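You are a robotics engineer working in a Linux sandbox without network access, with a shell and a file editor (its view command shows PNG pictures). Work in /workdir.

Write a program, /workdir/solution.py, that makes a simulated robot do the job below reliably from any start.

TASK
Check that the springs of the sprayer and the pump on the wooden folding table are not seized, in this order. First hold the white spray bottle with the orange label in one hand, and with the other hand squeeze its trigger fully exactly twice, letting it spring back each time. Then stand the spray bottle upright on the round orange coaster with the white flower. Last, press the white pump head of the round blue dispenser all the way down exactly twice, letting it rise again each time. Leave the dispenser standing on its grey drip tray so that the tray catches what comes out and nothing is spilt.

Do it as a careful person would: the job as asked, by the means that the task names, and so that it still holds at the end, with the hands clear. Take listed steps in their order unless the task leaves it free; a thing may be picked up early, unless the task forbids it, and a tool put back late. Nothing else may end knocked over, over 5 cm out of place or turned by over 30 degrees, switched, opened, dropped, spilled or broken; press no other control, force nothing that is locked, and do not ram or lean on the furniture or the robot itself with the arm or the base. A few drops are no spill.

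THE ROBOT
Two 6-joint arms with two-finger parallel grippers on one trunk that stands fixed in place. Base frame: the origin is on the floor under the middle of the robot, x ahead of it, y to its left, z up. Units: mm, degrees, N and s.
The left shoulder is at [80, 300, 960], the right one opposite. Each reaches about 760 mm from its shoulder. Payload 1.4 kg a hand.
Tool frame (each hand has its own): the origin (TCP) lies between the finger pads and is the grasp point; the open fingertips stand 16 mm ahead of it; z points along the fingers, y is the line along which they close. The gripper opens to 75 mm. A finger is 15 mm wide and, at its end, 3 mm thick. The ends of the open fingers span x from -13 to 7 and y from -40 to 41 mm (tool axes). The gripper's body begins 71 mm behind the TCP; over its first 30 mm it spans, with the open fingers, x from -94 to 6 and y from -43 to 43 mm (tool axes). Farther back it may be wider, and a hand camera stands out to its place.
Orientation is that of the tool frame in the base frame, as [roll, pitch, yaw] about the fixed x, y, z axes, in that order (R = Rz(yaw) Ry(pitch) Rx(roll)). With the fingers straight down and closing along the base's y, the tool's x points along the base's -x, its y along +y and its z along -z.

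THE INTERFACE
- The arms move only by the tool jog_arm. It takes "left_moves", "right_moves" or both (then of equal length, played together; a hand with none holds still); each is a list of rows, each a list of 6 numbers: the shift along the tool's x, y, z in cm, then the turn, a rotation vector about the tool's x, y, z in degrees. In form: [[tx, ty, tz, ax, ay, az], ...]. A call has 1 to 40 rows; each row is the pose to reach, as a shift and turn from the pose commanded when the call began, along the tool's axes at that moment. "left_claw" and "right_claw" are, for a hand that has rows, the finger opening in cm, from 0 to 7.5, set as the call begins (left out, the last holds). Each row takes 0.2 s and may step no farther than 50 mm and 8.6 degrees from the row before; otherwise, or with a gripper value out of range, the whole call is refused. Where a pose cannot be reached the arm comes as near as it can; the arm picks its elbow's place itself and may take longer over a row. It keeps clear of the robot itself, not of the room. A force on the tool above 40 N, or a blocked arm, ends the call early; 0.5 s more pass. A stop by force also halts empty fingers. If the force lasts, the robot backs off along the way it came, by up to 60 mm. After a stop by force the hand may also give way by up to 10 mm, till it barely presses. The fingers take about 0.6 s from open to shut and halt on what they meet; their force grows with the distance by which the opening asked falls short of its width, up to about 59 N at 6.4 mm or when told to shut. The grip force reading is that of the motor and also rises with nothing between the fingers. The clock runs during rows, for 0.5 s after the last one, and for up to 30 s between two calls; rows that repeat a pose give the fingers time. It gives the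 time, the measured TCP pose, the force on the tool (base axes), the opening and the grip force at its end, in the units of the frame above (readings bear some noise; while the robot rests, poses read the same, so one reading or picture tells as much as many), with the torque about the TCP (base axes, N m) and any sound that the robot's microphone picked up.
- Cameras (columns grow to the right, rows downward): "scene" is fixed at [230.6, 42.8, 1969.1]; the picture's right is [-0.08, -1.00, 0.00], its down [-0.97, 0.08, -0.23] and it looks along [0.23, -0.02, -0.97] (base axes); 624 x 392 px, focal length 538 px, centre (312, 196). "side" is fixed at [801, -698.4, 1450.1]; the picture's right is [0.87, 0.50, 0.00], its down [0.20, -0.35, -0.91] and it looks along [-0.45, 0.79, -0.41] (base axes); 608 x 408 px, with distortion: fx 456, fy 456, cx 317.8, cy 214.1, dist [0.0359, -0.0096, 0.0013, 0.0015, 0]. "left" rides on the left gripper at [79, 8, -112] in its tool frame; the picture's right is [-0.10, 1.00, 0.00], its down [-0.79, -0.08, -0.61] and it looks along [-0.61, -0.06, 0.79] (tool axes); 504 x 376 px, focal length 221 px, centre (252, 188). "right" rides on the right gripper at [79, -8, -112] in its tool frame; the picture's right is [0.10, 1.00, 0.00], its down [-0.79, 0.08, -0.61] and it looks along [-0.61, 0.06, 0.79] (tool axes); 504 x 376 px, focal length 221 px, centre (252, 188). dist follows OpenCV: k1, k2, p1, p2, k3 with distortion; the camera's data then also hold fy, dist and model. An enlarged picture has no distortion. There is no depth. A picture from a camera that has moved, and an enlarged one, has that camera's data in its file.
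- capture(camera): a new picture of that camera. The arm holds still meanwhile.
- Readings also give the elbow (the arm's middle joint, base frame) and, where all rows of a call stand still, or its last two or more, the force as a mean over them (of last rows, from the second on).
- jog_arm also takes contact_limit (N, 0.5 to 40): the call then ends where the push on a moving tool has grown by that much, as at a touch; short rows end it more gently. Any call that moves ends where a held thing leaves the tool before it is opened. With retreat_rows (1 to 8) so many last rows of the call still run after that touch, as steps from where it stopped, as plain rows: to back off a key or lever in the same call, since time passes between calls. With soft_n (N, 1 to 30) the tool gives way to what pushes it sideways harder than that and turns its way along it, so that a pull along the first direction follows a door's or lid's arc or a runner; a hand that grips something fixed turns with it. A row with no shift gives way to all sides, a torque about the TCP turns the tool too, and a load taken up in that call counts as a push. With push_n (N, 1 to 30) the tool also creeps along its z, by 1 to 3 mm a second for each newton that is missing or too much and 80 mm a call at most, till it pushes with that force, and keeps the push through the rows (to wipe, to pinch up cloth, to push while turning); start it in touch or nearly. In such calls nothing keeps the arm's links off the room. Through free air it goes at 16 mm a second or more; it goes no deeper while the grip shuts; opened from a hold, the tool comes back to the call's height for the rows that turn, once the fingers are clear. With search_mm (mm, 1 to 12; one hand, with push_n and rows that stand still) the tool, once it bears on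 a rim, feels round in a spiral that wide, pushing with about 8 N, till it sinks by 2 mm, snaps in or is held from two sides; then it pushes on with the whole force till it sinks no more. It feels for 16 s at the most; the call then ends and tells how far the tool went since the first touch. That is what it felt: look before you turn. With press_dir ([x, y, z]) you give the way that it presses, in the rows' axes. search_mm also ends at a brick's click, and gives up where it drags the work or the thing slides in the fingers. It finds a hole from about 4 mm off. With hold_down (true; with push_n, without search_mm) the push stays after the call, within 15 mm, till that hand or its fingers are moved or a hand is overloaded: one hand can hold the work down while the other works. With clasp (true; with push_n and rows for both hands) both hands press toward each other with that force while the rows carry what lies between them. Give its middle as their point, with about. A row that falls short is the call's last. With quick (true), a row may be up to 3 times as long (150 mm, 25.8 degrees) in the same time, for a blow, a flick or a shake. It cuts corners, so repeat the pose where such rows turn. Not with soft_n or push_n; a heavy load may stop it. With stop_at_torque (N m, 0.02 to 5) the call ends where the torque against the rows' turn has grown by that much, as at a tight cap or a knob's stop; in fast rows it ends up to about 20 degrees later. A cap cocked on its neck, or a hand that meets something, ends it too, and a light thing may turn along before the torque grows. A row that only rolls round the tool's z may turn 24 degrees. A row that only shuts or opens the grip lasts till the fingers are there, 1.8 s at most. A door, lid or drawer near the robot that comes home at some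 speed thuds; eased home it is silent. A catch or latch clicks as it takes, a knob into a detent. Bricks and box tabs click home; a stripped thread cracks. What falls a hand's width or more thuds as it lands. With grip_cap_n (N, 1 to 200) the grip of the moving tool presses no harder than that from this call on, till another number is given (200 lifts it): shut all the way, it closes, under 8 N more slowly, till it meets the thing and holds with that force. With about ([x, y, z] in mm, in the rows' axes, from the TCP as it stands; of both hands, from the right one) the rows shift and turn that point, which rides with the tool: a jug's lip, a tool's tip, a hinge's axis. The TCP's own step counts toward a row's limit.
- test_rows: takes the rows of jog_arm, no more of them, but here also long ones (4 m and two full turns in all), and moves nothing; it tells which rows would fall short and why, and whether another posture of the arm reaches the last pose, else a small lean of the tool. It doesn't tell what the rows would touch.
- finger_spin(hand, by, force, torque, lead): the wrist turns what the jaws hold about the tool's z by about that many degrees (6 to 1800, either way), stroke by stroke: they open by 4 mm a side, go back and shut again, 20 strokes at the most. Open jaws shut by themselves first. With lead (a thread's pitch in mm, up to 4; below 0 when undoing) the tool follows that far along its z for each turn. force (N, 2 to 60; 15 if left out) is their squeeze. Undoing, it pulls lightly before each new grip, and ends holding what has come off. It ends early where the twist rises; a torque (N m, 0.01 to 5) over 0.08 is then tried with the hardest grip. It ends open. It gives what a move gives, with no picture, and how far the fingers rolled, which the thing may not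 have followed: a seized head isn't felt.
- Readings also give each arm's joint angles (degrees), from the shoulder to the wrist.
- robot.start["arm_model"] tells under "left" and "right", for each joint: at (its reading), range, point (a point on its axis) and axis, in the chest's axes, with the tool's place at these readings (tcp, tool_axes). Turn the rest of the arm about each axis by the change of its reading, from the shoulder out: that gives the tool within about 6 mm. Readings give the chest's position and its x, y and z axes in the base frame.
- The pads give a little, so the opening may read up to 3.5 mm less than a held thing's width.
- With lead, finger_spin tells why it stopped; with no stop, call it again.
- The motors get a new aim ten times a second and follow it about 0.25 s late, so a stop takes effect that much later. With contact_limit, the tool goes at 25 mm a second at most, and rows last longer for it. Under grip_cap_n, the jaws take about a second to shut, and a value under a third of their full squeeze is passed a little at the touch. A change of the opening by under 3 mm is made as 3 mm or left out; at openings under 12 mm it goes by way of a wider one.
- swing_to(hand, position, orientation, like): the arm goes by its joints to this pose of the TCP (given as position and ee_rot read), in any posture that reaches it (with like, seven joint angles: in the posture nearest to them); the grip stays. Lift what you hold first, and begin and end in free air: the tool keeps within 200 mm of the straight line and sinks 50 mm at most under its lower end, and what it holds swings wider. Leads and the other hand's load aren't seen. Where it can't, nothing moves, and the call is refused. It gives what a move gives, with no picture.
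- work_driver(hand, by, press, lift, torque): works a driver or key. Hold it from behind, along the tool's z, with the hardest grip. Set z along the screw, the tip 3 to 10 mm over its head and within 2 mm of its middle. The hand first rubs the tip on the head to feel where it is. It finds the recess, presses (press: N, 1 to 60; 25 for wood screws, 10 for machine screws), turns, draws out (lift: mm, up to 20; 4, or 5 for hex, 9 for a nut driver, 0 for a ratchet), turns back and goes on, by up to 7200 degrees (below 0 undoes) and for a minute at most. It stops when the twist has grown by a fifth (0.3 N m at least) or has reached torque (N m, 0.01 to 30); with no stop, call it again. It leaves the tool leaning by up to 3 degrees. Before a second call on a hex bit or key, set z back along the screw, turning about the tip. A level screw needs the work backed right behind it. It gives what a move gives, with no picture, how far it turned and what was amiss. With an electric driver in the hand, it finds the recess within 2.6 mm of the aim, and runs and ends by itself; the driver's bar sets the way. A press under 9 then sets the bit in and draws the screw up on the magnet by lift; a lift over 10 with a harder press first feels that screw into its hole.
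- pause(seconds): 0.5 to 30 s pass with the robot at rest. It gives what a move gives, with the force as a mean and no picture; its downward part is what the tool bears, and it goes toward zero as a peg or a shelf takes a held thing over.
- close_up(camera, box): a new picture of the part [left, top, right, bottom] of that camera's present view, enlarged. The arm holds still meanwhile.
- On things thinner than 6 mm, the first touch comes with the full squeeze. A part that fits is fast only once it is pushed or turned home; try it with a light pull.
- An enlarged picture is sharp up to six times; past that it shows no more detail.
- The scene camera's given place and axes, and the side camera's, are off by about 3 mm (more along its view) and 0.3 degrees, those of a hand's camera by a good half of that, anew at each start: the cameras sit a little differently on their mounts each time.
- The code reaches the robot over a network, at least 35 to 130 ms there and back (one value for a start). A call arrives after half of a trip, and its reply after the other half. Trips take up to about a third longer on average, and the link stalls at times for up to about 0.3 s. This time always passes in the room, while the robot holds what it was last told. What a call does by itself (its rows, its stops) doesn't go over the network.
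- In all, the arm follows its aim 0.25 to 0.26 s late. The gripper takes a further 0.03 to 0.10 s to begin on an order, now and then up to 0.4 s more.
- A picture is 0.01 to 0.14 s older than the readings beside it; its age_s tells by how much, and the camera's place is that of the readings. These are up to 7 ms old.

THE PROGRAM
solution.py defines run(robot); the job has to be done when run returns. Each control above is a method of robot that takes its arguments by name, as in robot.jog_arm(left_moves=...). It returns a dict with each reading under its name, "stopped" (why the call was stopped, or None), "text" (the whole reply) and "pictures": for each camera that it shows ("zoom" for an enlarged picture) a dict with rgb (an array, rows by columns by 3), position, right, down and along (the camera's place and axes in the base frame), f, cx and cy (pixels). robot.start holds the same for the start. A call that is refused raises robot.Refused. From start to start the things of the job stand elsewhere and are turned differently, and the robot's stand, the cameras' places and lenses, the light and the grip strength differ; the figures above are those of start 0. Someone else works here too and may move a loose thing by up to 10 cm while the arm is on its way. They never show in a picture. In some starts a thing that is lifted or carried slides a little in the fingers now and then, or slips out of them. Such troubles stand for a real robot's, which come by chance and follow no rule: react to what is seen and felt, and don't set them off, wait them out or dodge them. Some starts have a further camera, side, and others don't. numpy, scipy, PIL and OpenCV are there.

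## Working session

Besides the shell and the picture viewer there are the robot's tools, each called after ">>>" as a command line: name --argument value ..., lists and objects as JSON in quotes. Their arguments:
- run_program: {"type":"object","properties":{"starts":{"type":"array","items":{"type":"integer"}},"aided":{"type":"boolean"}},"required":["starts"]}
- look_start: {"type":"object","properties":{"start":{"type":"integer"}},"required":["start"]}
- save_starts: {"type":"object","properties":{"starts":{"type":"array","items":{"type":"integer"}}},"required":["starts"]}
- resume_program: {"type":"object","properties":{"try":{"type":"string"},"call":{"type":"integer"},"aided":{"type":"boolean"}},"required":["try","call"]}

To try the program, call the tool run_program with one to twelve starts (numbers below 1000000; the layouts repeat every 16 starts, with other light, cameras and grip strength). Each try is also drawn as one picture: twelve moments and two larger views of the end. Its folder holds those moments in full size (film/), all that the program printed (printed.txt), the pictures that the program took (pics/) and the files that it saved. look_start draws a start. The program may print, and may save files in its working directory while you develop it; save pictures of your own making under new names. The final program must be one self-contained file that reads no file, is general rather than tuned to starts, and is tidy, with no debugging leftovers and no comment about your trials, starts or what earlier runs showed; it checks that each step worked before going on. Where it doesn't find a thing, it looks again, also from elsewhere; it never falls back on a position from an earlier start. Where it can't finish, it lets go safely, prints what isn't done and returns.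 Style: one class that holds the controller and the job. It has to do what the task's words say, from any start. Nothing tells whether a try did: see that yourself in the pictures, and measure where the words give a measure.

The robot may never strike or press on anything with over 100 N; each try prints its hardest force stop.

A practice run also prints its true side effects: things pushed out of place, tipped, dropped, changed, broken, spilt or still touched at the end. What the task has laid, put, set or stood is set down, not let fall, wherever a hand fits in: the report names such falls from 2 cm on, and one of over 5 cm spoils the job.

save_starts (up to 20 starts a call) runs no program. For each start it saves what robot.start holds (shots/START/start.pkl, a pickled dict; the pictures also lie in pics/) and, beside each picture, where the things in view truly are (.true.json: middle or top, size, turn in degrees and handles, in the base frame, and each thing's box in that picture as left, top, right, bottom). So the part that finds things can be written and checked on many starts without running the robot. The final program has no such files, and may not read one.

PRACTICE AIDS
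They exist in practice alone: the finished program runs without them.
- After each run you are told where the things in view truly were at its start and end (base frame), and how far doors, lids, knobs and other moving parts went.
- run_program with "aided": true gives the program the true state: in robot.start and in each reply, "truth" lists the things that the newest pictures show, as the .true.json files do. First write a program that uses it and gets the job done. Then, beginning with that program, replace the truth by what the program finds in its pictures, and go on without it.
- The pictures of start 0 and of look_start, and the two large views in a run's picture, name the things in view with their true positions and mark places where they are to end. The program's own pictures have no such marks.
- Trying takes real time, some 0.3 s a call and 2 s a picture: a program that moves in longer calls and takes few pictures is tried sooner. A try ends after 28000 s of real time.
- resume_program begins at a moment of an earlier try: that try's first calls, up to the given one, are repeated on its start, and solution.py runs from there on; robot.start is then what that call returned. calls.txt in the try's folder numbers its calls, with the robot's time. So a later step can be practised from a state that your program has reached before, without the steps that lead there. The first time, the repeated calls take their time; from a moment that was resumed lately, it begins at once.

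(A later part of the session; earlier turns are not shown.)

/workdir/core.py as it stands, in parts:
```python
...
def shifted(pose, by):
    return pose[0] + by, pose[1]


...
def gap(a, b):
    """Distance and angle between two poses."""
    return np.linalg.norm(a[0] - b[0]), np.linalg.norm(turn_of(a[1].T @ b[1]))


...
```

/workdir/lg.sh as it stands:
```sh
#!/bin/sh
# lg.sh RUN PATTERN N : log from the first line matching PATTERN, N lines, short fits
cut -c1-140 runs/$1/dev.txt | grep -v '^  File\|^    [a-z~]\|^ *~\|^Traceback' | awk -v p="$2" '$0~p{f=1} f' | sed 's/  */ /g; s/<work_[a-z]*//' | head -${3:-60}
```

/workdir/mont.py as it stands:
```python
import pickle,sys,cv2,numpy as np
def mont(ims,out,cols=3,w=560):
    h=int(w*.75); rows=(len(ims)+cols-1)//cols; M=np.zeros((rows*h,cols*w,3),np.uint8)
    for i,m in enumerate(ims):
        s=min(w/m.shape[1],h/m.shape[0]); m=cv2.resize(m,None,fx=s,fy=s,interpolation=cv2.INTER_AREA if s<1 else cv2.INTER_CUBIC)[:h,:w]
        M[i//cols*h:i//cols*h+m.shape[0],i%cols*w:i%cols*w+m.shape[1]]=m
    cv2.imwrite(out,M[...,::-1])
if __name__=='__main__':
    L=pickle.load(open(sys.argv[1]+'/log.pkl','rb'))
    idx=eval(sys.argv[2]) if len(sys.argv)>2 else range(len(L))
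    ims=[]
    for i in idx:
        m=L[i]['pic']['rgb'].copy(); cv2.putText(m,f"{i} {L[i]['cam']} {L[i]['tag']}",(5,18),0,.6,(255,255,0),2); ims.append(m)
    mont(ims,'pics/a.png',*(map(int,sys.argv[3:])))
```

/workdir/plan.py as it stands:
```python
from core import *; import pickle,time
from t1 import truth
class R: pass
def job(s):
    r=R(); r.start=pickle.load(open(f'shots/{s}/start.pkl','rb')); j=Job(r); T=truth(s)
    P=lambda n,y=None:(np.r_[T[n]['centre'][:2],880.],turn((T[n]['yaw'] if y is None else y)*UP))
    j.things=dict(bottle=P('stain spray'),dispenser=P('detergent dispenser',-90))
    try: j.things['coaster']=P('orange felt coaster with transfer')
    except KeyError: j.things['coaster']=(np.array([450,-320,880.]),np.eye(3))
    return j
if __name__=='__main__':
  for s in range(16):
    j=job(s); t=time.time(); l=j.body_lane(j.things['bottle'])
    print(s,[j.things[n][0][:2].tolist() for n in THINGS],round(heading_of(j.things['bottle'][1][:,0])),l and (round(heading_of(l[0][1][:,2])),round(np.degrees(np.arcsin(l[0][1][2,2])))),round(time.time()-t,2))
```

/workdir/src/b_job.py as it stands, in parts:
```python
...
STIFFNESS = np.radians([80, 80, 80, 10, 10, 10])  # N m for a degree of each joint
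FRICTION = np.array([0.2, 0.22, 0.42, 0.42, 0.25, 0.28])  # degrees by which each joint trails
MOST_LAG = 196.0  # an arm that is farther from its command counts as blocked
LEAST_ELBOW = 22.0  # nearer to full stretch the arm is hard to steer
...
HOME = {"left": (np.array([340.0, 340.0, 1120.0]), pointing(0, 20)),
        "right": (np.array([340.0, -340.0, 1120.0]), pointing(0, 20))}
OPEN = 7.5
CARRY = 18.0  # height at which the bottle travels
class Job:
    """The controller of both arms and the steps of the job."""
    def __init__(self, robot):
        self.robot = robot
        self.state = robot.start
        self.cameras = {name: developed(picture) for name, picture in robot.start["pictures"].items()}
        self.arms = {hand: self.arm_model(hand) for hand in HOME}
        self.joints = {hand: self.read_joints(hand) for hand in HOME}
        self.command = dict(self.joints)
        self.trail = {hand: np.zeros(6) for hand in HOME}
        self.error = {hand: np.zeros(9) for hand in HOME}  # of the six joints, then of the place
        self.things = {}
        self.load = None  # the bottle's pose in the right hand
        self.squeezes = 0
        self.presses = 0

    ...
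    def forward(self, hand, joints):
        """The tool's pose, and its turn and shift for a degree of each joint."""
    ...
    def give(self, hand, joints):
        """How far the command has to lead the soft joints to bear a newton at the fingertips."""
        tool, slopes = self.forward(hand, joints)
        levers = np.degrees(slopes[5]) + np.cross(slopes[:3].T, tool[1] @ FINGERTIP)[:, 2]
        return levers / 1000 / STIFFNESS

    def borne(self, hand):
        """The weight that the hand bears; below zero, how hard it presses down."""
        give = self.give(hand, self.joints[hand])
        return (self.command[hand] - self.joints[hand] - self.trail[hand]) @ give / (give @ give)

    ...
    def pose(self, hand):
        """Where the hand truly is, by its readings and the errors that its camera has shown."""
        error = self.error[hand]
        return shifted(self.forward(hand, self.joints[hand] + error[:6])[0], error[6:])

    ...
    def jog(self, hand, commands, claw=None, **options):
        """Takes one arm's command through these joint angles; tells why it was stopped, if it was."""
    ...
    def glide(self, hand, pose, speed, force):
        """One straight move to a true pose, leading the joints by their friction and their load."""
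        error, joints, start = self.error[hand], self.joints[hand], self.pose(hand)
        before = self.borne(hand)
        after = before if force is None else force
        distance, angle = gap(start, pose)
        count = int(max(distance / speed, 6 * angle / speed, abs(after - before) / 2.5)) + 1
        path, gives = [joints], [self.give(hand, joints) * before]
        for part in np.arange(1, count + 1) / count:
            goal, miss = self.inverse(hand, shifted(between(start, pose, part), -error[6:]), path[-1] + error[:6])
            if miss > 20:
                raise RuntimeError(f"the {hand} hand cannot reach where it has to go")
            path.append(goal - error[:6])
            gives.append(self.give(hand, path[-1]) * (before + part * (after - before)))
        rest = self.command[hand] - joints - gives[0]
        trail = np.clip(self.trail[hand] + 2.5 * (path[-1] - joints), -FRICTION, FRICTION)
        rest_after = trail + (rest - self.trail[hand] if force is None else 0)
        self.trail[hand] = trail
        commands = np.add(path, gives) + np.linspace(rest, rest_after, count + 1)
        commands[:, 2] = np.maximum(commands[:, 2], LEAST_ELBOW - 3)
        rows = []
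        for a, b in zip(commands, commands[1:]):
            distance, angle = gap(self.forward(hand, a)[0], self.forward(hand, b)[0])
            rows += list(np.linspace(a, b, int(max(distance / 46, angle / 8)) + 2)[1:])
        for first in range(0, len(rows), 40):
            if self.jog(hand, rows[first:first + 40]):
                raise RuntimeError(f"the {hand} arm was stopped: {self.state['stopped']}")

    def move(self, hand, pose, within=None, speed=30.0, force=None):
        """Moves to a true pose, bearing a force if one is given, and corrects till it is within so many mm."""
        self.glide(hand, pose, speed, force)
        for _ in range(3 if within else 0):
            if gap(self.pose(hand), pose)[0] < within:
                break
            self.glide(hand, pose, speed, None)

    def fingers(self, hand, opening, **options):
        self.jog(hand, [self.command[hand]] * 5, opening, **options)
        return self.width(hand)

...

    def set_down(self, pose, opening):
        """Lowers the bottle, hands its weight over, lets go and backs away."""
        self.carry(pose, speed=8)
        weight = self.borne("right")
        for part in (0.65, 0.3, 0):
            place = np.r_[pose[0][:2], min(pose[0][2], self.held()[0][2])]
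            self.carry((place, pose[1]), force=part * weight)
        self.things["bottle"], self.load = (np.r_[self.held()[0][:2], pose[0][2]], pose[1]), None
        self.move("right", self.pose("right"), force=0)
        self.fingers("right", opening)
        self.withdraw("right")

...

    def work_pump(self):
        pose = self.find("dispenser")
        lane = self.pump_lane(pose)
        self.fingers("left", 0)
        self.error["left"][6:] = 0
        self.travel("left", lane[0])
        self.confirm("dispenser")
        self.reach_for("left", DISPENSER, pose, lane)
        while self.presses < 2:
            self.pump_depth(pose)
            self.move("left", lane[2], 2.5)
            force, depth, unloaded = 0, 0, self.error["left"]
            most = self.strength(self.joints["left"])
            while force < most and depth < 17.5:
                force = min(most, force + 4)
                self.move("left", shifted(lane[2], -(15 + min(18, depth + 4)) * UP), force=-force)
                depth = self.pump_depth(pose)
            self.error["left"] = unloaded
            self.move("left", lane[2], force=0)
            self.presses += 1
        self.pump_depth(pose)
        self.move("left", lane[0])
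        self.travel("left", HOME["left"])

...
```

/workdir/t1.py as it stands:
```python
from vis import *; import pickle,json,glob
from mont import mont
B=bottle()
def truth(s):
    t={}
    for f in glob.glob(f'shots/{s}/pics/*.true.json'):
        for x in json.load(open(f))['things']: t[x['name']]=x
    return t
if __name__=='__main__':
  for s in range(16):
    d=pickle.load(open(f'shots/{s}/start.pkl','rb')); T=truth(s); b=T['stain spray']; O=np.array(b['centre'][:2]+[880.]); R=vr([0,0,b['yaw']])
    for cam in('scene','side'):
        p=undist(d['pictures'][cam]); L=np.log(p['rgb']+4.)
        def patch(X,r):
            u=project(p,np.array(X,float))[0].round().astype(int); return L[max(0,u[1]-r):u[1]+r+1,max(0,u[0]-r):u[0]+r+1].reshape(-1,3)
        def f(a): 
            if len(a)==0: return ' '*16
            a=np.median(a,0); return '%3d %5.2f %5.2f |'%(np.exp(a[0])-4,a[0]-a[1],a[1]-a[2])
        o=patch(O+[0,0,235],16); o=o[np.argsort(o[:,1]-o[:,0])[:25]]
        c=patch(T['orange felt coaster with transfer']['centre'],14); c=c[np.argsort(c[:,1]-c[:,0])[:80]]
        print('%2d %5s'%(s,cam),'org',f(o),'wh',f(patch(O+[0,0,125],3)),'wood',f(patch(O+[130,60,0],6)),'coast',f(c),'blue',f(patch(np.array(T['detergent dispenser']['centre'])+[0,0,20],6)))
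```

```bash
cd /workdir && python - <<'E'
import cv2,glob,numpy as np,json,pickle
from mont import mont
from t1 import truth
T=truth(3)
for k,t in T.items():
    if any(n in k for n in ('odds','deterg')): print(t)
ims=[]
def crop(f,c,r=45):
    m=cv2.imread(f)[:,:,::-1]; return cv2.resize(m[c[1]-r:c[1]+r,c[0]-int(r*1.3):c[0]+int(r*1.3)],None,fx=5,fy=5,interpolation=cv2.INTER_CUBIC)
for n in ('08_83s','09_93s','10_106s','11_114s'): ims.append(crop(f'runs/015_start3/film/{n}.png',(250,192)))
for n in ('08_80s','09_90s','10_102s','11_108s'): ims.append(crop(f'runs/013_start6/film/{n}.png',(248,305)))
mont(ims,'pics/a.png',4,460)
E
```

```text
{'name': 'detergent pump', 'centre': [620.0, 117.0, 1076.0], 'handles': [[620.0, 140.0, 1085.0]], 'moves': 'slides', 'axis': [0.0, 0.0, -1.0], 'now': -0.0, 'shut_open': [0.0, 18.0]}
{'name': 'detergent dispenser', 'centre': [620.0, 140.0, 980.0], 'size': [124.0, 124.0, 140.0], 'yaw': 0.0, 'tilt': 0, 'foot_top_z': [910.0, 1050.0], 'box': [65, 344, 178, 376]}
{'name': 'odds and ends tray', 'centre': [620.0, 115.0, 895.0], 'size': [180.0, 120.0, 30.0], 'yaw': 90.0, 'tilt': 0, 'foot_top_z': [880.0, 910.0], 'box': [2, 312, 149, 376]}
```

View /workdir/pics/a.png

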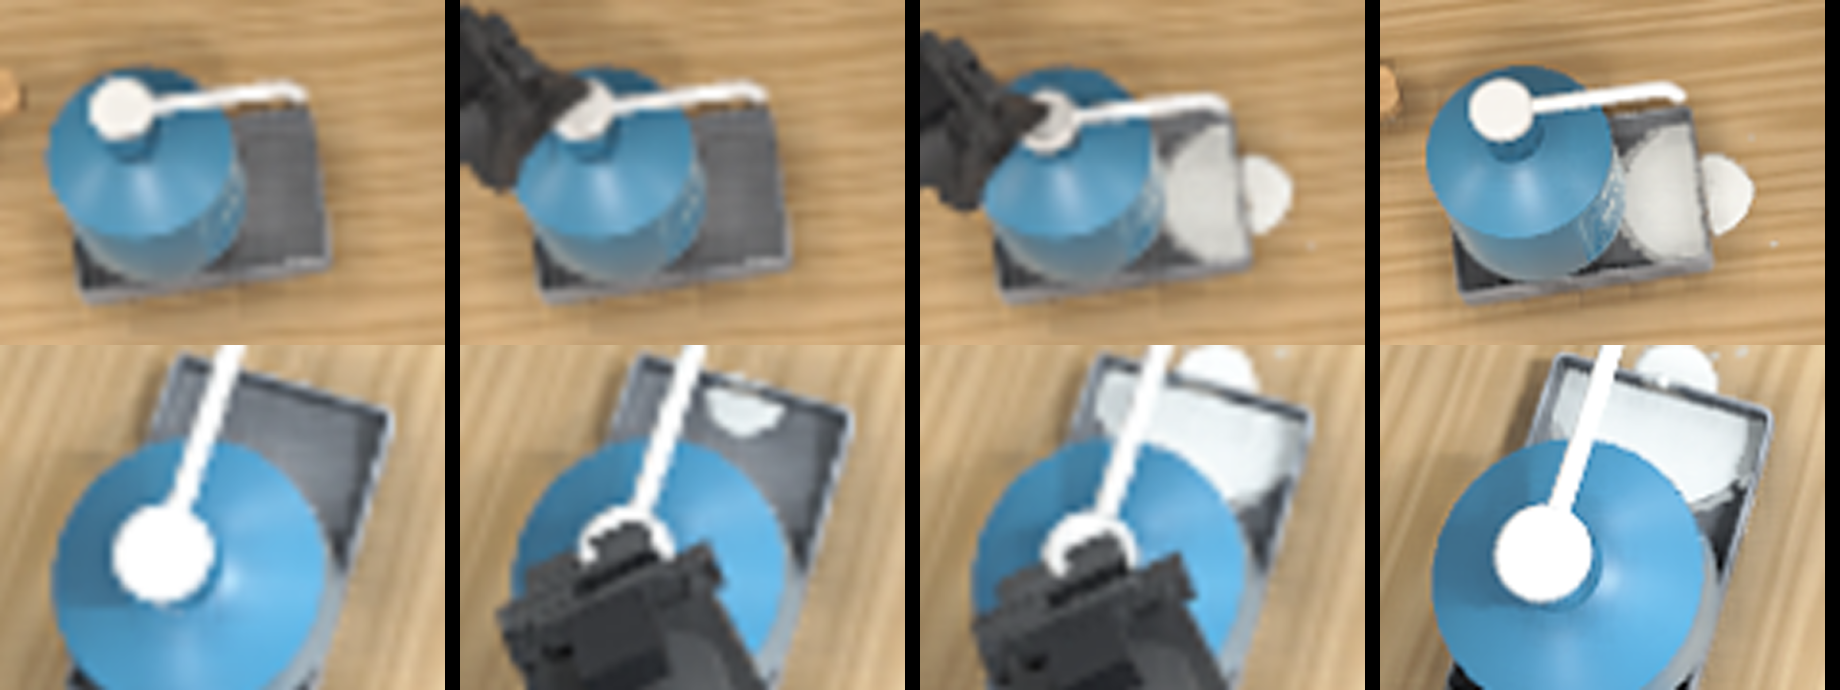

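```bash
cd /workdir && python - <<'E'
import cv2,glob,numpy as np
from mont import mont
ims=[]
for r in ('008_start4','008_start8','013_start4','015_start1'):
    f=sorted(glob.glob(f'runs/{r}/film/*.png'))
    for x in (f[-1],):
        ims.append(cv2.resize(cv2.imread(x)[:,:,::-1],None,fx=1.5,fy=1.5,interpolation=cv2.INTER_CUBIC))
mont(ims,'pics/a.png',2,940)
E
grep -n -A32 "^def run" runs/008_start4/solution.py | cut -c1-190 | head -70
```

```text
743:def run(robot):
744-    Job(robot).run()
745-
746-
747-import pickle, traceback, sys, time
748-LOG = []; TXT = open('dev.txt', 'w'); _fit = fit
749-def say(*a): print(*a, file=TXT, flush=True)
750-def r1(v): return np.round(np.asarray(v, float), 1).tolist()
751-def fit(picture, shape, guess, ways, wide=False):
752-    out = _fit(picture, shape, guess, ways, wide)
753-    if LOG:
754-        rim = outline(shape, out[0], picture)
755-        LOG[-1]['fits'].append(dict(px=project(picture, placed(out[0], rim[0]))[0], col=rim[2], met=out[1], guess=guess, pose=out[0], ways=ways, wide=wide, kind=len(shape['parts']),
756-                                    cam={k: v for k, v in picture.items() if k not in ('rgb', 'maps')}))
757-    say('      fit#%d %s met %.2f' % (len(LOG) - 1, sys._getframe(1).f_code.co_name, out[1]), 'd', r1(out[0][0] - guess[0]), r1(turn_of(out[0][1] @ guess[1].T)), '|x| %.1f' % np.linalg.n
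758-    return out
759-def who():
760-    f = sys._getframe(2); n = []
761-    while f and len(n) < 4:
762-        if f.f_code.co_name not in ('jog', 'picture', 'run', 'move', '<genexpr>', '<listcomp>', 'g'): n.append(f.f_code.co_name)
763-        if f.f_code.co_name == 'run': break
764-        f = f.f_back
765-    return '<'.join(n[:3])
766-class Dev(Job):
767-    T = {}; calls = 0
768-    def tell(self, reply):
769-        self.calls += 1
770-        for t in reply.get('truth', []):
771-            n = t['name']; v = r1(t['centre']) + [t.get('yaw'), t.get('tilt'), t.get('now')]
772-            if any(k in n for k in ('spray', 'coaster', 'detergent', 'odds')) and self.T.get(n) != v:
773-                if 'trigger' in n or 'pump' in n:
774-                    if self.T.get(n, [0])[-1] != v[-1]: say('        TRUE', n, v[-1])
775-                else: say('        TRUE', n, v[:5])
--
796:def run(robot):
797-    w = Wrap(robot); w.job = j = Dev(w); j.tell(robot.start); j.calls = 0; t0 = time.process_time()
798-    try: j.run()
799-    except Exception: say(traceback.format_exc()); print(traceback.format_exc()[-300:])
800-    say('cpu', time.process_time() - t0)
801-    pickle.dump(LOG, open('log.pkl', 'wb'))
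802-def myrun(self):
803-    for hand in HOME:
804-        self.move(hand, shifted(self.pose(hand), (-10, 0, 110)), speed=40)
805-        self.move(hand, HOME[hand], speed=45)
806-    for name in THINGS: self.find(name)
807-    pose = self.things["dispenser"]
808-    heading = heading_of(pose[0] - self.arms["left"]["points"][0])
809-    lane = self.lane(pose, heading, 15, (130, 245), (60, 235), (14, 222))
810-    self.fingers("left", 0)
811-    self.travel("left", lane[0])
812-    self.reach_for("left", dispenser(), pose, lane)
813-    self.sight("left", dispenser(), pose)
814-    q0=self.joints['left']; top=self.command['left']; K=np.radians([80,80,80,10,10,10.])
815-    say('q0',r1(q0)); start=self.reading('left')
816-    for F in (2,4,7,10,13,16,19,22,25,28,31,22,14,7,0):
817-        down=np.clip(start[0][2]-self.reading('left')[0][2]+1,0,34) if F else 0
818-        q=self.inverse('left',shifted(start,-down*UP),q0)[0]
819-        tool,J=self.forward('left',q); tau=np.degrees(J[5])/1000*-F
820-        self.jog('left',q+tau/K+top-q0,speed=20,rest=2)
821-        tool,J=self.forward('left',self.joints['left']); s=self.state
822-        t=np.degrees(J[3:]).T@s['left_force']/1000+J[:3].T@s['left_moment']
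823-        say('   EXP',F,'e',r1(self.command['left']-self.joints['left']),'tau',np.round(t,2).tolist(),'ff',np.round(tau,2).tolist())
824-        self.picture('left')
825-    self.move("left", lane[0])
826-Dev.run=myrun
```

View /workdir/pics/a.png

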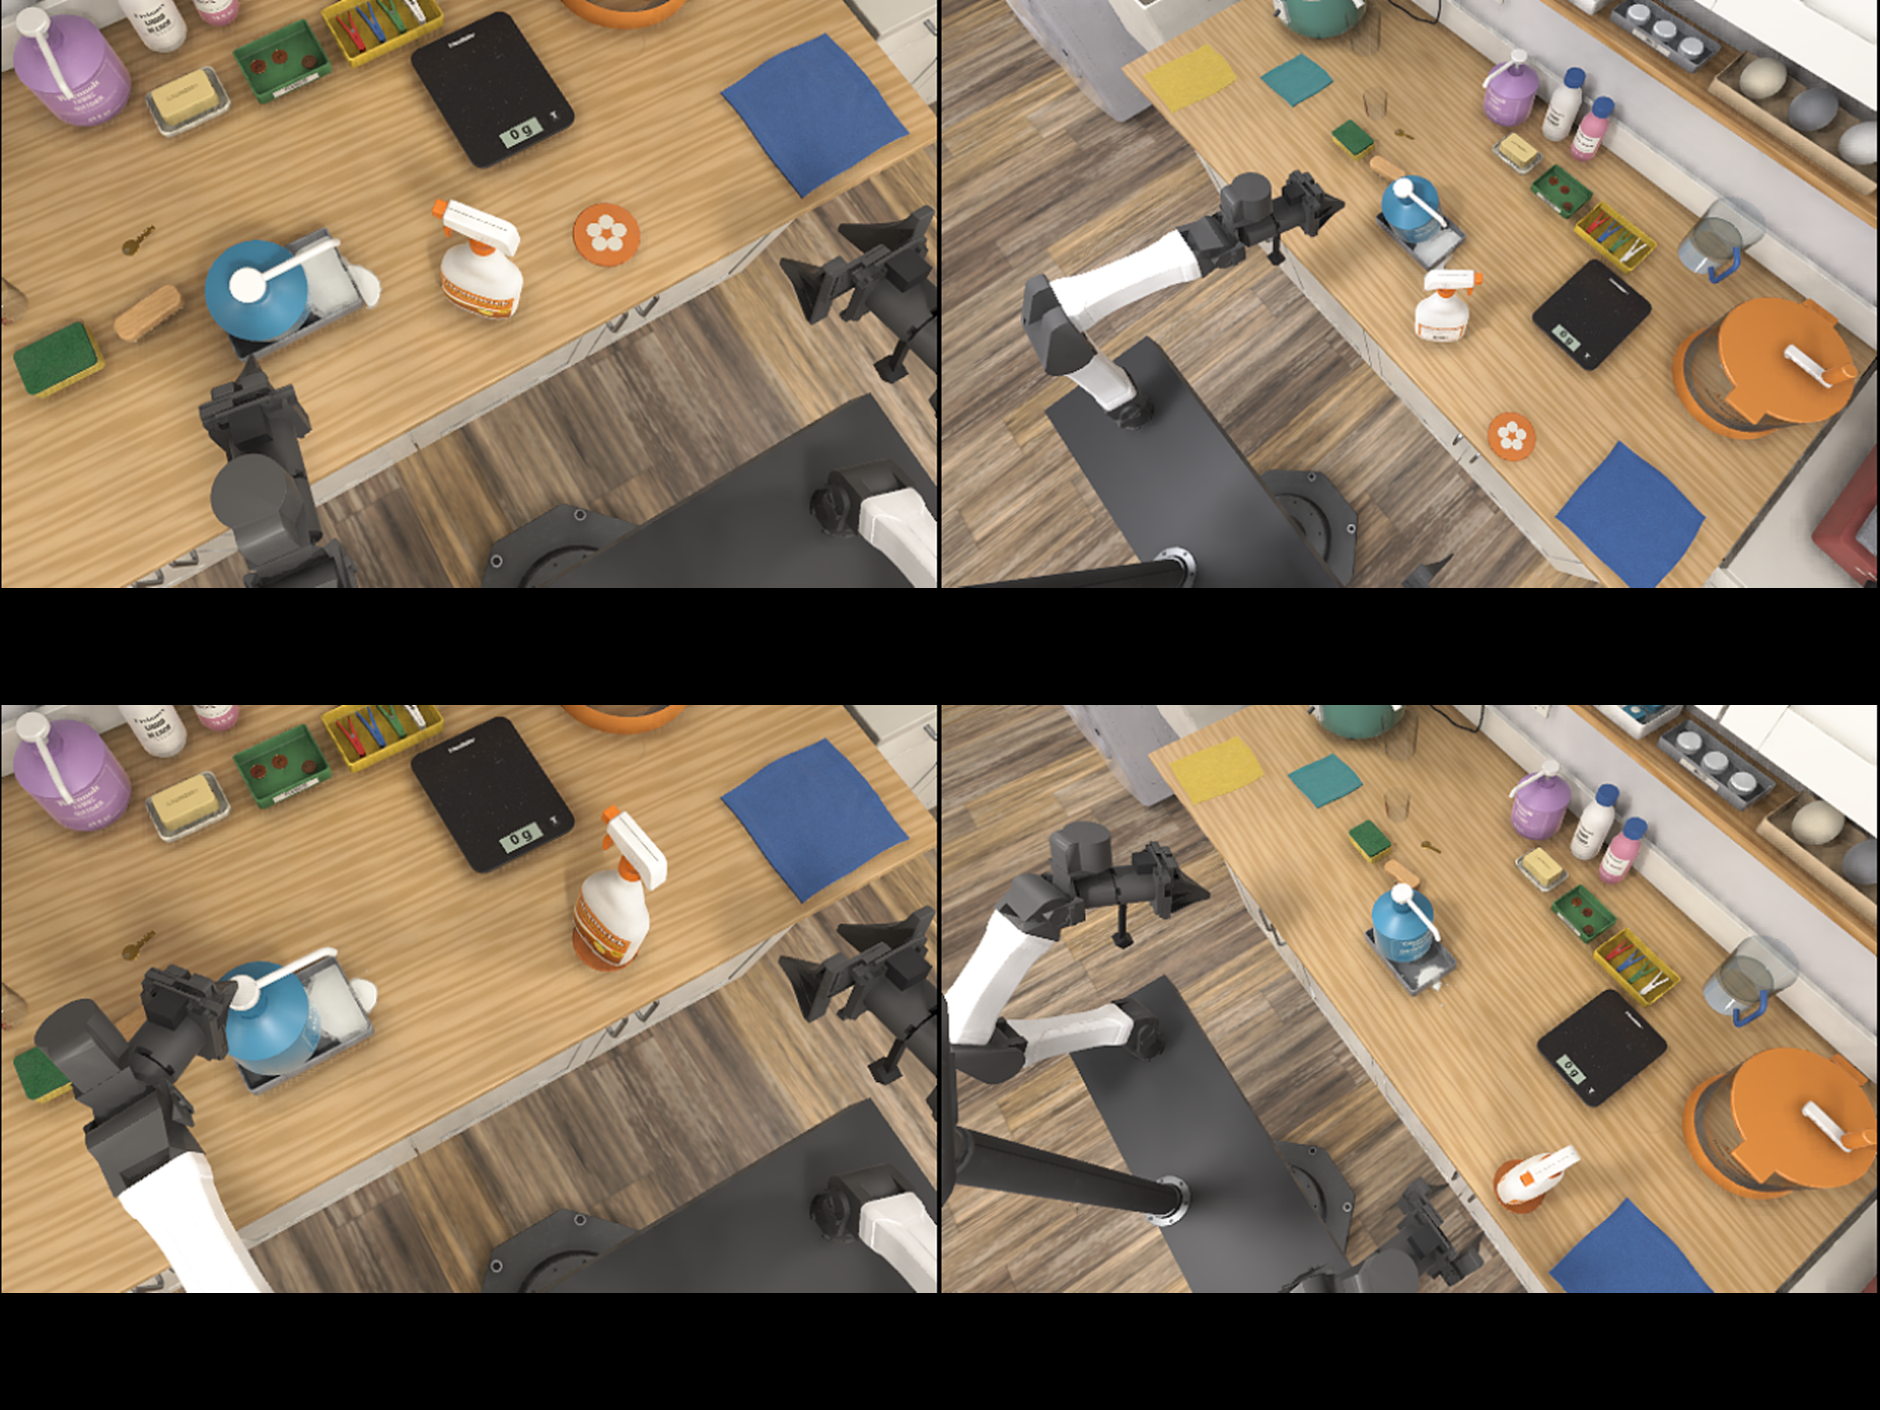

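```bash
cd /workdir && ./lg.sh 015_start1 present_bottle 200 | grep -v 'TRUE stain spray .\[' | grep -v 'fit#' | head -36; echo; ./lg.sh 015_start0 present_bottle 200 | tail -42
```

```text
 56 61.6 R present_bottle [625.7, -98.2, 942.5] h56 t29.1 b8.4 F [16, 2, -6] w 57.0 31.8 
 TRUE stain spray [636.0, -91.0, 1024.0, 55.0, 3]
 57 62.4 R present_bottle [629.2, -97.7, 947.0] h55 t28.5 b8.5 F [3, -1, -8] w 57.0 31.8 
 TRUE stain spray [637.0, -91.0, 1029.0, 55.0, 2]
 59 64.2 L fingers [341.3, 340.6, 1127.9] h0 t18.8 b0.3 F [0, -1, 2] w 75.0 0.1 
 60 67.1 L travel [519.7, -24.4, 1117.8] h-36 t5.4 b0.1 F [-4, 4, 0] w 75.0 0.0 
 62 69.2 L work_trigger [585.4, -75.0, 1099.8] h-36 t5.7 b-0.0 F [-10, 6, -4] w 75.0 0.1 
 PULL -0.2 true -0.0
 64 70.3 L work_trigger [587.0, -75.0, 1098.8] h-36 t5.9 b0.1 F [1, 0, 1] w 75.0 0.0 
 65 71.5 L work_trigger [620.4, -99.2, 1094.5] h-36 t6.4 b0.2 F [-10, 8, -3] w 75.0 0.1 
 66 72.3 L work_trigger [620.0, -99.3, 1096.2] h-36 t6.3 b0.5 F [-6, 6, -2] w 75.0 0.0 
 67 74.7 L fingers [622.4, -96.0, 1095.8] h-35 t6.4 b0.5 F [-3, 4, 0] w 51.7 37.6 
 TRUE stain spray trigger 20.0
 68 76.5 L fingers [619.8, -99.8, 1096.4] h-36 t6.3 b0.5 F [-3, 2, -1] w 74.6 0.0 
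 TRUE stain spray trigger -0.0
 69 77.7 L work_trigger [589.5, -76.2, 1084.8] h-36 t6.5 b0.0 F [7, -6, 1] w 74.6 0.0 
 PULL -0.6 true -0.0
 71 78.9 L work_trigger [585.6, -75.0, 1094.1] h-36 t6.4 b0.2 F [0, -1, -3] w 74.6 0.0 
 72 79.7 L work_trigger [585.4, -75.5, 1097.2] h-36 t6.1 b0.3 F [-1, 1, -3] w 74.6 0.1 
 73 81.1 L work_trigger [616.8, -95.0, 1121.2] h-36 t3.8 b-0.3 F [-13, 8, -3] w 74.6 0.1 
 TRUE stain spray [647.0, -98.0, 1027.0, 52.0, 6]
 74 82.1 L work_trigger [619.1, -99.6, 1116.8] h-36 t3.5 b-1.1 F [-9, 7, -2] w 74.6 0.2 
 TRUE stain spray [648.0, -101.0, 1024.0, 51.0, 7]
 75 83.0 L work_trigger [623.5, -97.5, 1106.0] h-35 t4.5 b-1.8 F [0, 0, 4] w 74.6 0.3 
 TRUE stain spray [650.0, -101.0, 1021.0, 51.0, 9]
 76 83.8 L work_trigger [616.7, -100.8, 1078.9] h-36 t8.7 b-0.8 F [-4, 3, 2] w 74.6 0.1 
 TRUE stain spray [644.0, -89.0, 1024.0, 53.0, 8]
 77 86.8 L fingers [621.1, -96.4, 1072.1] h-35 t9.3 b-0.6 F [-4, 4, 0] w 30.8 37.1 
 TRUE stain spray [639.0, -96.0, 1024.0, 54.0, 3]
 78 88.2 L fingers [622.4, -94.4, 1072.8] h-35 t9.2 b-0.7 F [3, -2, 1] w 74.8 0.1 
 79 89.6 L work_trigger [581.7, -83.4, 1070.7] h-36 t6.2 b-2.9 F [5, -4, 1] w 74.8 0.0 
 PULL -0.5 true -0.0
 81 91.2 L work_trigger [520.3, -28.1, 1116.0] h-35 t4.9 b-3.6 F [6, -4, 2] w 74.8 0.0 
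 82 94.1 L travel [307.9, 324.2, 1109.9] h-1 t18.4 b-1.6 F [2, -1, 0] w 74.8 0.1 
 83 97.9 R stand_bottle [453.7, -359.6, 964.4] h-9 t27.0 b7.9 F [8, -1, -6] w 56.8 29.9 
 TRUE stain spray [463.0, -362.0, 1048.0, -8.0, 2]

 fit#13 sight met 0.95 d [-4.2, -5.4, -3.6] [-0.0, 0.3, -0.6] |x| 0.9
 33 34.1 L work_trigger [560.0, -31.3, 1101.7] h-36 t5.5 b-0.1 F [-8, 4, -2] w 75.1 0.0 
 34 34.9 L work_trigger [560.7, -32.0, 1097.1] h-35 t6.0 b-0.1 F [0, 1, 1] w 75.1 0.1 
 fit#14 sight met 0.95 d [-4.5, -2.5, -2.4] [-0.2, 0.4, -0.2] |x| 1.1
 fit#14 sight met 0.95 d [-4.5, -2.5, -2.4] [-0.2, 0.4, -0.2] |x| 1.1
 fit#14 trigger_pull met 0.57 d [-22.8, -32.6, -12.6] [-7.8, 5.5, 0.0] |x| 1.0
 PULL 0.5 true -0.0
 36 36.0 L work_trigger [559.7, -32.9, 1089.6] h-35 t6.9 b-0.0 F [-1, 0, 1] w 75.1 0.0 
 37 36.9 L work_trigger [560.8, -32.9, 1094.7] h-35 t6.3 b0.0 F [1, -1, -1] w 75.1 0.2 
 38 38.0 L work_trigger [590.4, -55.6, 1101.7] h-35 t5.7 b-0.2 F [-8, 6, -2] w 74.7 0.0 
 TRUE stain spray [617.0, -55.0, 1027.0, 53.0, 3]
 39 38.8 L work_trigger [595.8, -56.3, 1095.7] h-35 t6.2 b-0.1 F [-6, 4, -2] w 75.1 0.1 
 40 41.3 L fingers [597.1, -53.2, 1095.4] h-34 t6.8 b0.4 F [-5, 2, -1] w 51.8 34.7 
 TRUE stain spray trigger 20.0
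 41 43.1 L fingers [595.5, -55.6, 1095.4] h-35 t6.7 b0.4 F [-4, 3, -1] w 74.7 0.1 
 TRUE stain spray [620.0, -51.0, 1026.0, 53.0, 6]
 TRUE stain spray trigger -0.0
 42 44.4 L work_trigger [563.8, -34.6, 1088.3] h-35 t6.5 b0.2 F [7, -6, 1] w 74.7 0.0 
 fit#15 sight met 0.32 d [1.3, 2.2, -0.2] [0.1, -0.0, 0.1] |x| 0.5
 fit#15 sight met 0.75 d [7.1, -1.2, 2.1] [-2.1, 0.8, 1.0] |x| 4.4
 fit#15 trigger_pull met 0.43 d [-26.8, -38.2, -14.7] [-9.2, 6.4, 0.0] |x| 1.1
 PULL -1.2 true -0.0
 44 45.5 L work_trigger [560.2, -31.1, 1093.1] h-35 t6.5 b0.3 F [0, 0, -3] w 74.7 0.1 
 45 46.3 L work_trigger [559.1, -33.3, 1095.9] h-35 t6.2 b0.3 F [5, -4, 0] w 74.7 0.0 
 46 47.4 L work_trigger [589.7, -53.3, 1114.9] h-35 t4.5 b-0.1 F [-12, 8, -2] w 74.7 0.0 
 TRUE stain spray [628.0, -59.0, 1025.0, 51.0, 9]
 47 48.4 L work_trigger [594.6, -55.2, 1109.2] h-34 t4.5 b-0.7 F [-9, 7, -1] w 74.7 0.0 
 TRUE stain spray [629.0, -61.0, 1021.0, 50.0, 11]
 48 49.2 L work_trigger [598.0, -53.9, 1108.3] h-34 t4.3 b-1.4 F [-4, 2, 3] w 74.7 0.0 
 49 50.0 L work_trigger [595.6, -57.0, 1106.2] h-35 t4.4 b-2.2 F [-3, 4, 3] w 74.7 0.2 
 50 52.7 L fingers [598.5, -53.9, 1091.6] h-34 t6.3 b-1.5 F [-2, 2, 4] w 47.7 38.4 
 TRUE stain spray trigger 20.0
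 51 54.5 L fingers [593.3, -57.6, 1078.5] h-36 t8.5 b-0.6 F [-2, 1, 2] w 74.7 0.0 
 TRUE stain spray [625.0, -47.0, 1022.0, 52.0, 12]
 TRUE stain spray trigger -0.0
 52 55.8 L work_trigger [563.8, -34.5, 1074.9] h-35 t8.8 b0.4 F [4, -2, 0] w 74.7 0.0 
 TRUE stain spray [623.0, -44.0, 1022.0, 52.0, 12]
 fit#16 sight met 0.19 d [1.4, -2.0, -1.3] [-0.1, 0.2, -0.1] |x| 0.9
 fit#16 sight met 0.32 d [10.1, 3.1, 2.0] [-1.2, 0.4, 1.2] |x| 3.5
RuntimeError: the left hand does not see what it is going to

cpu 5.827407415
```

```bash
cd /workdir && python - <<'E'
import pickle,numpy as np
np.set_printoptions(precision=2,suppress=True,linewidth=170,floatmode='fixed',sign=' ')
for r,t0,t1 in (('015_start1',67,96),('015_start0',36,48)):
  M=pickle.load(open(f'runs/{r}/moves.pkl','rb'))
  for m in M:
    if m['hand']=='left' and t0<m['time']<t1:
        c0,q0=m['before']; print('%5.1f n%-2d'%(m['time'],len(m['rows'])),'dc',(m['rows'][-1]-c0).round(1),'lead',m['rows'][-1]-m['joints'],'trail',m['trail'].round(1))
  print(m['joints'])
E
```

```text
 67.1 n11 dc [ 51.50  56.90 -27.30 -43.70  14.70   6.20] lead [ 0.32  0.79 -0.52 -0.74 -0.13 -0.32] trail [ 0.20  0.20 -0.40 -0.40  0.20  0.30]
 69.2 n3  dc [ -0.60  19.20 -22.70   2.80  -1.50  -0.90] lead [-0.10  1.00 -0.58  0.24 -0.30 -0.25] trail [-0.20  0.20 -0.40  0.40 -0.20 -0.30]
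 70.3 n1  dc [ 0.20 -0.60  1.30 -0.30  1.00  1.40] lead [ 0.05  0.40  0.75 -0.20  0.14  0.34] trail [-0.10 -0.20  0.40  0.20  0.20  0.30]
 71.5 n3  dc [  0.20  11.60 -18.80   7.20  -0.00   0.00] lead [ 0.20  0.68 -0.11 -0.18  0.19  0.38] trail [ 0.10  0.20 -0.40  0.40  0.20  0.30]
 72.3 n1  dc [ 0.10 -0.50 -0.00 -0.70  0.10  0.00] lead [ 0.20  0.20  0.11 -1.19 -0.00  0.23] trail [ 0.10 -0.20 -0.40 -0.10  0.20  0.30]
 74.7 n5  dc [ 0.00  0.00  0.00  0.00  0.00  0.00] lead [ 0.38  0.19  0.05 -1.13 -0.36  1.34] trail [ 0.10 -0.20 -0.40 -0.10  0.20  0.30]
 76.5 n5  dc [ 0.00  0.00  0.00  0.00  0.00  0.00] lead [ 0.12  0.18  0.11 -1.11 -0.09  0.48] trail [ 0.10 -0.20 -0.40 -0.10  0.20  0.30]
 77.7 n3  dc [ -0.50 -11.40  19.50  -7.90  -0.90   0.10] lead [-0.13 -1.11  0.52 -0.24 -0.47  0.51] trail [-0.20 -0.20  0.40 -0.40 -0.20  0.30]
 78.9 n1  dc [-0.40 -0.90 -1.80  1.80  0.70  1.30] lead [-0.23 -1.20 -0.52  0.46 -0.24  0.27] trail [-0.20 -0.20 -0.40  0.40  0.20  0.30]
 79.7 n1  dc [-0.10 -0.10 -0.20 -0.50 -0.70 -0.80] lead [-0.26 -1.19 -0.46 -0.08 -0.41 -0.24] trail [-0.20 -0.20 -0.40  0.10 -0.20 -0.30]
 81.1 n3  dc [  0.10  11.80 -18.50   7.40   0.90   0.20] lead [-0.09  1.38 -0.74  0.65 -0.01 -0.03] trail [-0.10  0.20 -0.40  0.40  0.20 -0.10]
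 82.1 n2  dc [ 0.30  2.10 -0.30  0.40 -0.40  0.20] lead [-0.01  2.32 -0.21  1.61 -0.62  0.16] trail [ 0.10  0.20 -0.40  0.40 -0.00  0.00]
 83.0 n2  dc [-0.50  0.90  1.40  1.00 -0.60  0.10] lead [-0.17  2.33  1.19  2.52 -1.30  0.47] trail [-0.20  0.20  0.40  0.40 -0.20  0.10]
 83.8 n1  dc [ 0.60  0.00  0.60  0.90 -0.40  0.40] lead [ 0.04  1.92  0.18  1.22 -1.01  0.49] trail [ 0.20  0.20  0.40  0.40 -0.20  0.30]
 86.8 n5  dc [ 0.00  0.00  0.00  0.00  0.00  0.00] lead [ 0.39  1.35  0.19  1.15 -1.64  0.46] trail [ 0.20  0.20  0.40  0.40 -0.20  0.30]
 88.2 n5  dc [ 0.00  0.00  0.00  0.00  0.00  0.00] lead [ 0.45  1.43  0.09  1.31 -2.20  0.64] trail [ 0.20  0.20  0.40  0.40 -0.20  0.30]
 89.6 n4  dc [  0.20 -12.70  17.50  -9.30  -1.00  -0.00] lead [-0.59 -0.24 -3.89  5.45 -2.90  0.65] trail [ 0.20 -0.20  0.40 -0.40 -0.20  0.30]
 91.2 n3  dc [ -0.50 -19.10  17.90   2.40  -0.60  -1.90] lead [-1.25 -0.02 -4.50  7.53 -3.58 -0.05] trail [-0.20 -0.20  0.40  0.40 -0.20 -0.30]
 94.1 n11 dc [-51.40 -57.10  26.90  44.40 -14.70  -5.20] lead [ -2.25   8.99 -10.14   4.26  -3.42  -3.42] trail [-0.20 -0.20  0.40  0.40 -0.20 -0.30]
[-14.35 -39.45 106.42  49.82  72.81  -8.20]
 36.9 n1  dc [-0.30 -0.40 -1.20  0.20  0.00  0.10] lead [-0.06 -0.29 -0.30 -0.38 -0.21  0.29] trail [ 0.00 -0.20 -0.40 -0.30 -0.20  0.30]
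 38.0 n3  dc [  0.40   9.70 -13.70   5.00   1.00  -0.00] lead [ 0.04  1.26 -1.21  0.61  0.46  0.10] trail [ 0.20  0.20 -0.40  0.40  0.20  0.30]
 38.8 n1  dc [-0.30  1.10 -0.90  0.30  0.20 -0.60] lead [-0.20  0.99 -0.91  0.52  0.15 -0.13] trail [-0.00  0.20 -0.40  0.40  0.20 -0.20]
 41.3 n5  dc [ 0.00  0.00  0.00  0.00  0.00  0.00] lead [-0.08  1.01 -0.47 -0.50 -0.22  1.17] trail [-0.00  0.20 -0.40  0.40  0.20 -0.20]
 43.1 n5  dc [ 0.00  0.00  0.00  0.00  0.00  0.00] lead [-0.23  1.03 -0.55 -0.38  0.04  0.53] trail [-0.00  0.20 -0.40  0.40  0.20 -0.20]
 44.4 n3  dc [ -0.40 -10.20  15.40  -6.20  -1.10   1.30] lead [-0.37 -0.73  0.66 -0.67 -0.53  0.10] trail [-0.20 -0.20  0.40 -0.40 -0.20  0.30]
 45.5 n1  dc [-1.10 -0.30 -1.80  1.20 -0.50  1.20] lead [-0.28 -0.79 -0.52  0.19 -0.45  0.49] trail [-0.20 -0.20 -0.40  0.40 -0.20  0.30]
 46.3 n1  dc [ 0.30 -0.10 -0.30  0.00  0.30  0.40] lead [-0.15 -0.77 -0.62  0.21 -0.21  0.20] trail [ 0.00 -0.20 -0.40  0.40 -0.10  0.30]
 47.4 n3  dc [  0.30  10.00 -14.20   4.50   0.60  -0.80] lead [ 0.08  1.68 -1.02  0.22  0.33 -0.36] trail [ 0.20  0.20 -0.40  0.40  0.20 -0.30]
[ 31.18  23.25  89.68 -18.41  86.27  13.18]
```

```bash
cd /workdir && cat > fr.py <<'E'
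import pickle,numpy as np,glob,cv2,sys
from plan import *
j=job(0)
rows=[]
for k,r in enumerate(sorted(glob.glob('runs/015_*'))):
  M=pickle.load(open(f'{r}/moves.pkl','rb'))
  for m in M:
    if m['load'] or 'set_down' in m['who'] or m['stop']: continue
    lead=m['rows'][-1]-m['joints']; dq=m['joints']-m['before'][1]
    if 'start1' in r and m['time']>80 and m['hand']=='left': continue
    if m['who'].startswith('work_pump') : continue
    last=m['rows'][-1]-(m['rows'][-2] if len(m['rows'])>1 else m['before'][0])
    t,S=j.forward(m['hand'],m['joints']); rows.append((k,m['hand']=='left',np.hypot(*(t[0]-j.arms[m['hand']]['points'][0])[:2]),*lead,*dq,*last,*m['joints']))
A=np.array(rows,float); np.save('fr.npy',A); print(len(A))
im=np.full((900,1800,3),255,'u1'); cols=[(255,0,0),(0,160,0),(0,0,255),(200,0,200),(0,160,200)]
for i in range(6):
    ox,oy=(i%3)*600,(i//3)*450
    cv2.line(im,(ox+20,oy+225),(ox+580,oy+225),(0,0,0))
    for v in (-1,1): cv2.line(im,(ox+20,oy+225-v*120),(ox+580,oy+225-v*120),(190,190,190))
    cv2.putText(im,f'j{i+1} lead vs reach 200..750; filled: dq>1, ring: dq<-1, grid 1 deg',(ox+20,oy+20),0,.5,(0,0,0))
    for a in A:
        if abs(a[9+i])>1 and a[9+i]*a[15+i]>0:
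            p=(int(ox+20+(a[2]-200)),int(oy+225-120*np.clip(a[3+i],-1.8,1.8))); c=cols[int(a[0])]
            if a[1]: cv2.circle(im,p,4,c,-1 if a[9+i]>0 else 1)
            else: cv2.rectangle(im,(p[0]-4,p[1]-4),(p[0]+4,p[1]+4),c,-1 if a[9+i]>0 else 1)
cv2.imwrite('pics/a.png',im)
E
python fr.py
```

```text
85
```

View /workdir/pics/a.png

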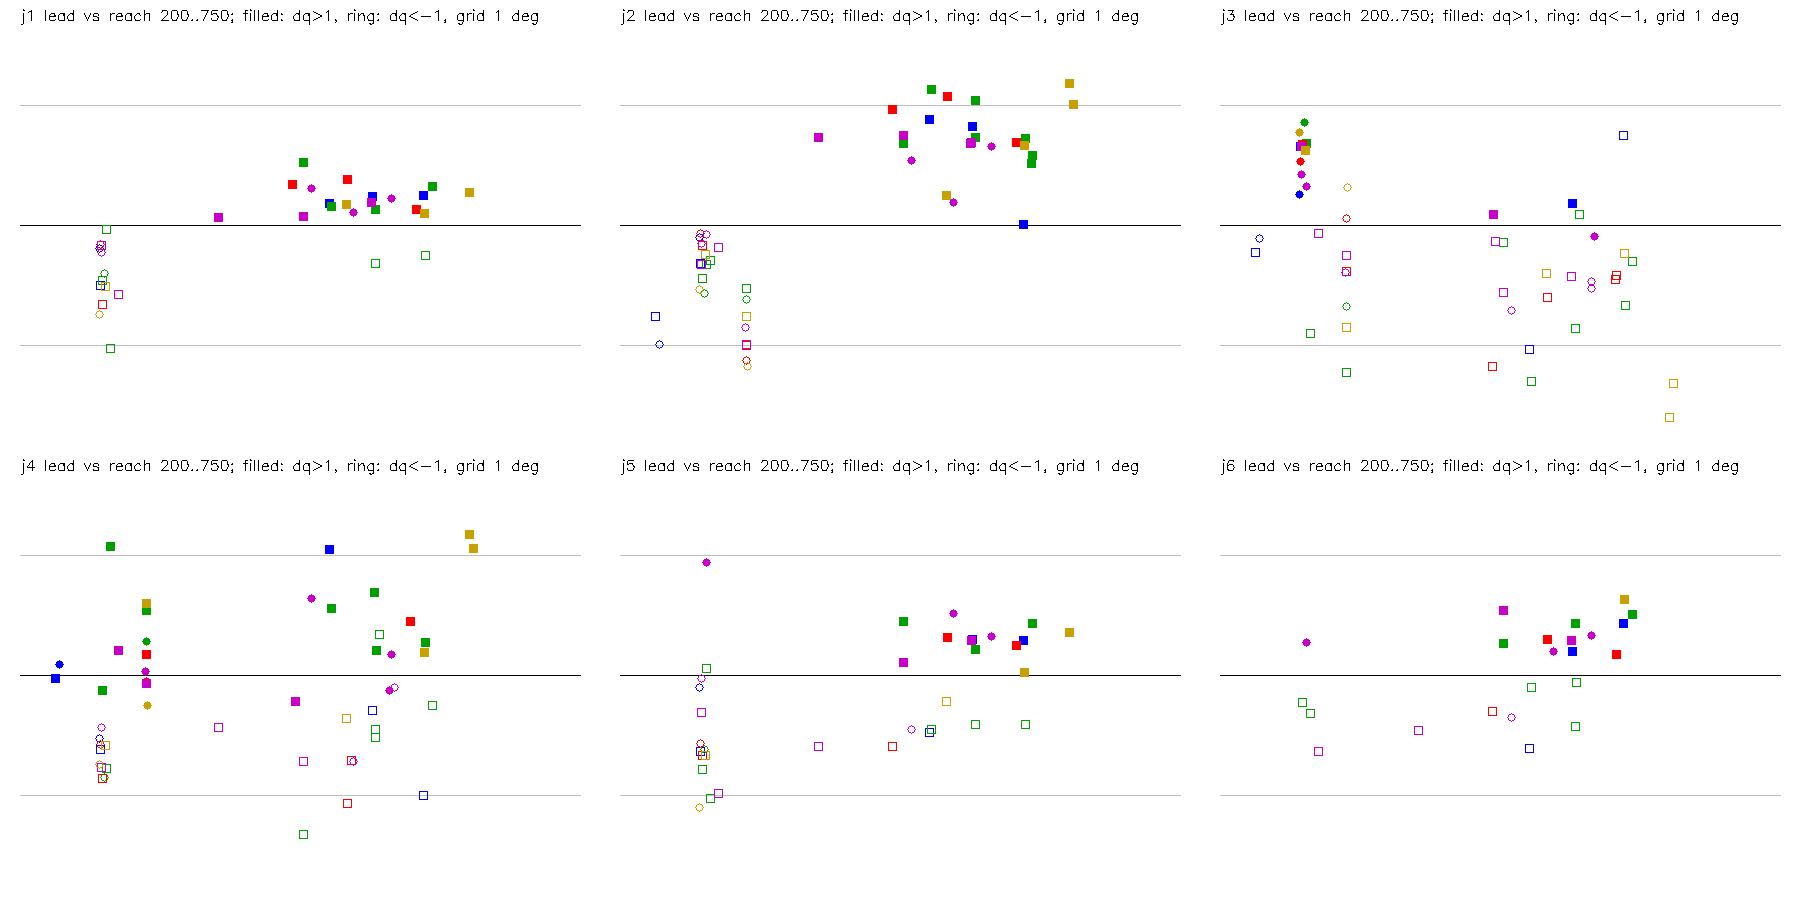

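```bash
cd /workdir && cat > ed.py <<'E'
class Ed:
    def __init__(s,f): s.f=f; s.t=open(f).read()
    def rep(s,x,y):
        assert s.t.count(x)==1,(s.t.count(x),x); s.t=s.t.replace(x,y); s.save()
    def between(s,a,b,new):
        assert s.t.count(a)==1,(s.t.count(a),a); i=s.t.index(a); k=s.t.index(b,i+1); s.t=s.t[:i]+new+s.t[k:]; s.save()
    def save(s): open(s.f,'w').write(s.t)
B=Ed('/workdir/src/b_job.py'); A=Ed('/workdir/src/a_vision.py'); Z=Ed('/workdir/src/z_dev.py')
E
python - <<'E'
from ed import *
B.rep('''FRICTION = np.array([0.2, 0.22, 0.42, 0.42, 0.25, 0.28])  # degrees by which each joint trails''','''FRICTION = np.array([0.25, 0.75, 0.5, 0.45, 0.3, 0.3])  # degrees by which a joint usually trails''')
B.rep('''        self.trail = {hand: np.zeros(6) for hand in HOME}
''','''        self.friction = {hand: FRICTION for hand in HOME}
        self.trail = {hand: np.zeros(6) for hand in HOME}  # what friction now takes of the command
''')
B.between('''        rest = self.command[hand] - joints - gives[0]''','''    def move(self''','''        way = np.sign(path[-1] - joints) * (abs(path[-1] - joints) > 0.1)
        self.trail[hand] = np.where(way, way * self.friction[hand], self.command[hand] - joints - gives[0])
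        commands = np.vstack([self.command[hand], np.add(path, gives)[1:] + self.trail[hand]])
        commands[:, 2] = np.maximum(commands[:, 2], LEAST_ELBOW - 3)
        rows = []
        for a, b in zip(commands, commands[1:]):
            distance, angle = gap(self.forward(hand, a)[0], self.forward(hand, b)[0])
            rows += list(np.linspace(a, b, int(max(distance / 46, angle / 8)) + 2)[1:])
        for first in range(0, len(rows), 40):
            if self.jog(hand, rows[first:first + 40]):
                raise RuntimeError(f"the {hand} arm was stopped: {self.state['stopped']}")
        rest = self.command[hand] - self.joints[hand] - self.give(hand, self.joints[hand]) * self.borne(hand)
        learnt = np.clip(way * rest, 0.3 * FRICTION, 2.2 * FRICTION)
        self.friction[hand] = self.friction[hand] + GAIN * abs(way) * (learnt - self.friction[hand])
        self.trail[hand] = np.where(way, way * self.friction[hand], self.trail[hand])

''')
B.rep('''    def fingers(self''','''    def creep(self, hand, start, goal):
        """Follows a straight line in short steps, each of which makes good the error of the last."""
        count = int(gap(start, goal)[0] / 11) + 1
        for part in np.arange(1, count + 1) / count:
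            self.glide(hand, between(start, goal, part), 5, None)

    def fingers(self''')
B.rep("OPEN = 7.5","GAIN = 0.7\nOPEN = 7.5")
E
cat src/a_vision.py src/b_job.py > core.py; cat core.py > solution.py; cat >> solution.py <<'E'

def run(robot):
    global GAIN
    j = Job(robot); np.set_printoptions(precision=1, suppress=True, linewidth=170)
    h = 'left'; out = open('dev.txt', 'w')
    j.move(h, shifted(j.pose(h), (-10, 0, 110)), speed=40); j.move(h, HOME[h], speed=45)
    j.move(h, shifted(HOME[h], (60, 0, 150)), speed=45)
    g = j.glide; errs = []
    def glide(hand, pose, speed, force):
        g(hand, pose, speed, force); errs.append((j.pose(hand)[0] - pose[0]) @ pose[1])
    j.glide = glide
    for P, hd in (((600, -80, 1230), -36), ((520, -10, 1230), -30)):
        lane = j.lane((np.array(P, float), None), hd, 6, (130, 15), (62, 0), (8, 0))
        j.move(h, lane[0]); j.move(h, lane[1], speed=15)
        for GAIN in (1.0, 0.7, 0.4):
          for k in range(2):
            errs.clear(); j.creep(h, lane[1], lane[2]); j.move(h, lane[1], speed=6); e = np.array(errs)
            print(GAIN, 'down', e[:, 0], 'side', e[:, 1], 'along', e[:, 2], 'fr', j.friction[h], file=out, flush=True)
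E
```

```text
(no output)
```

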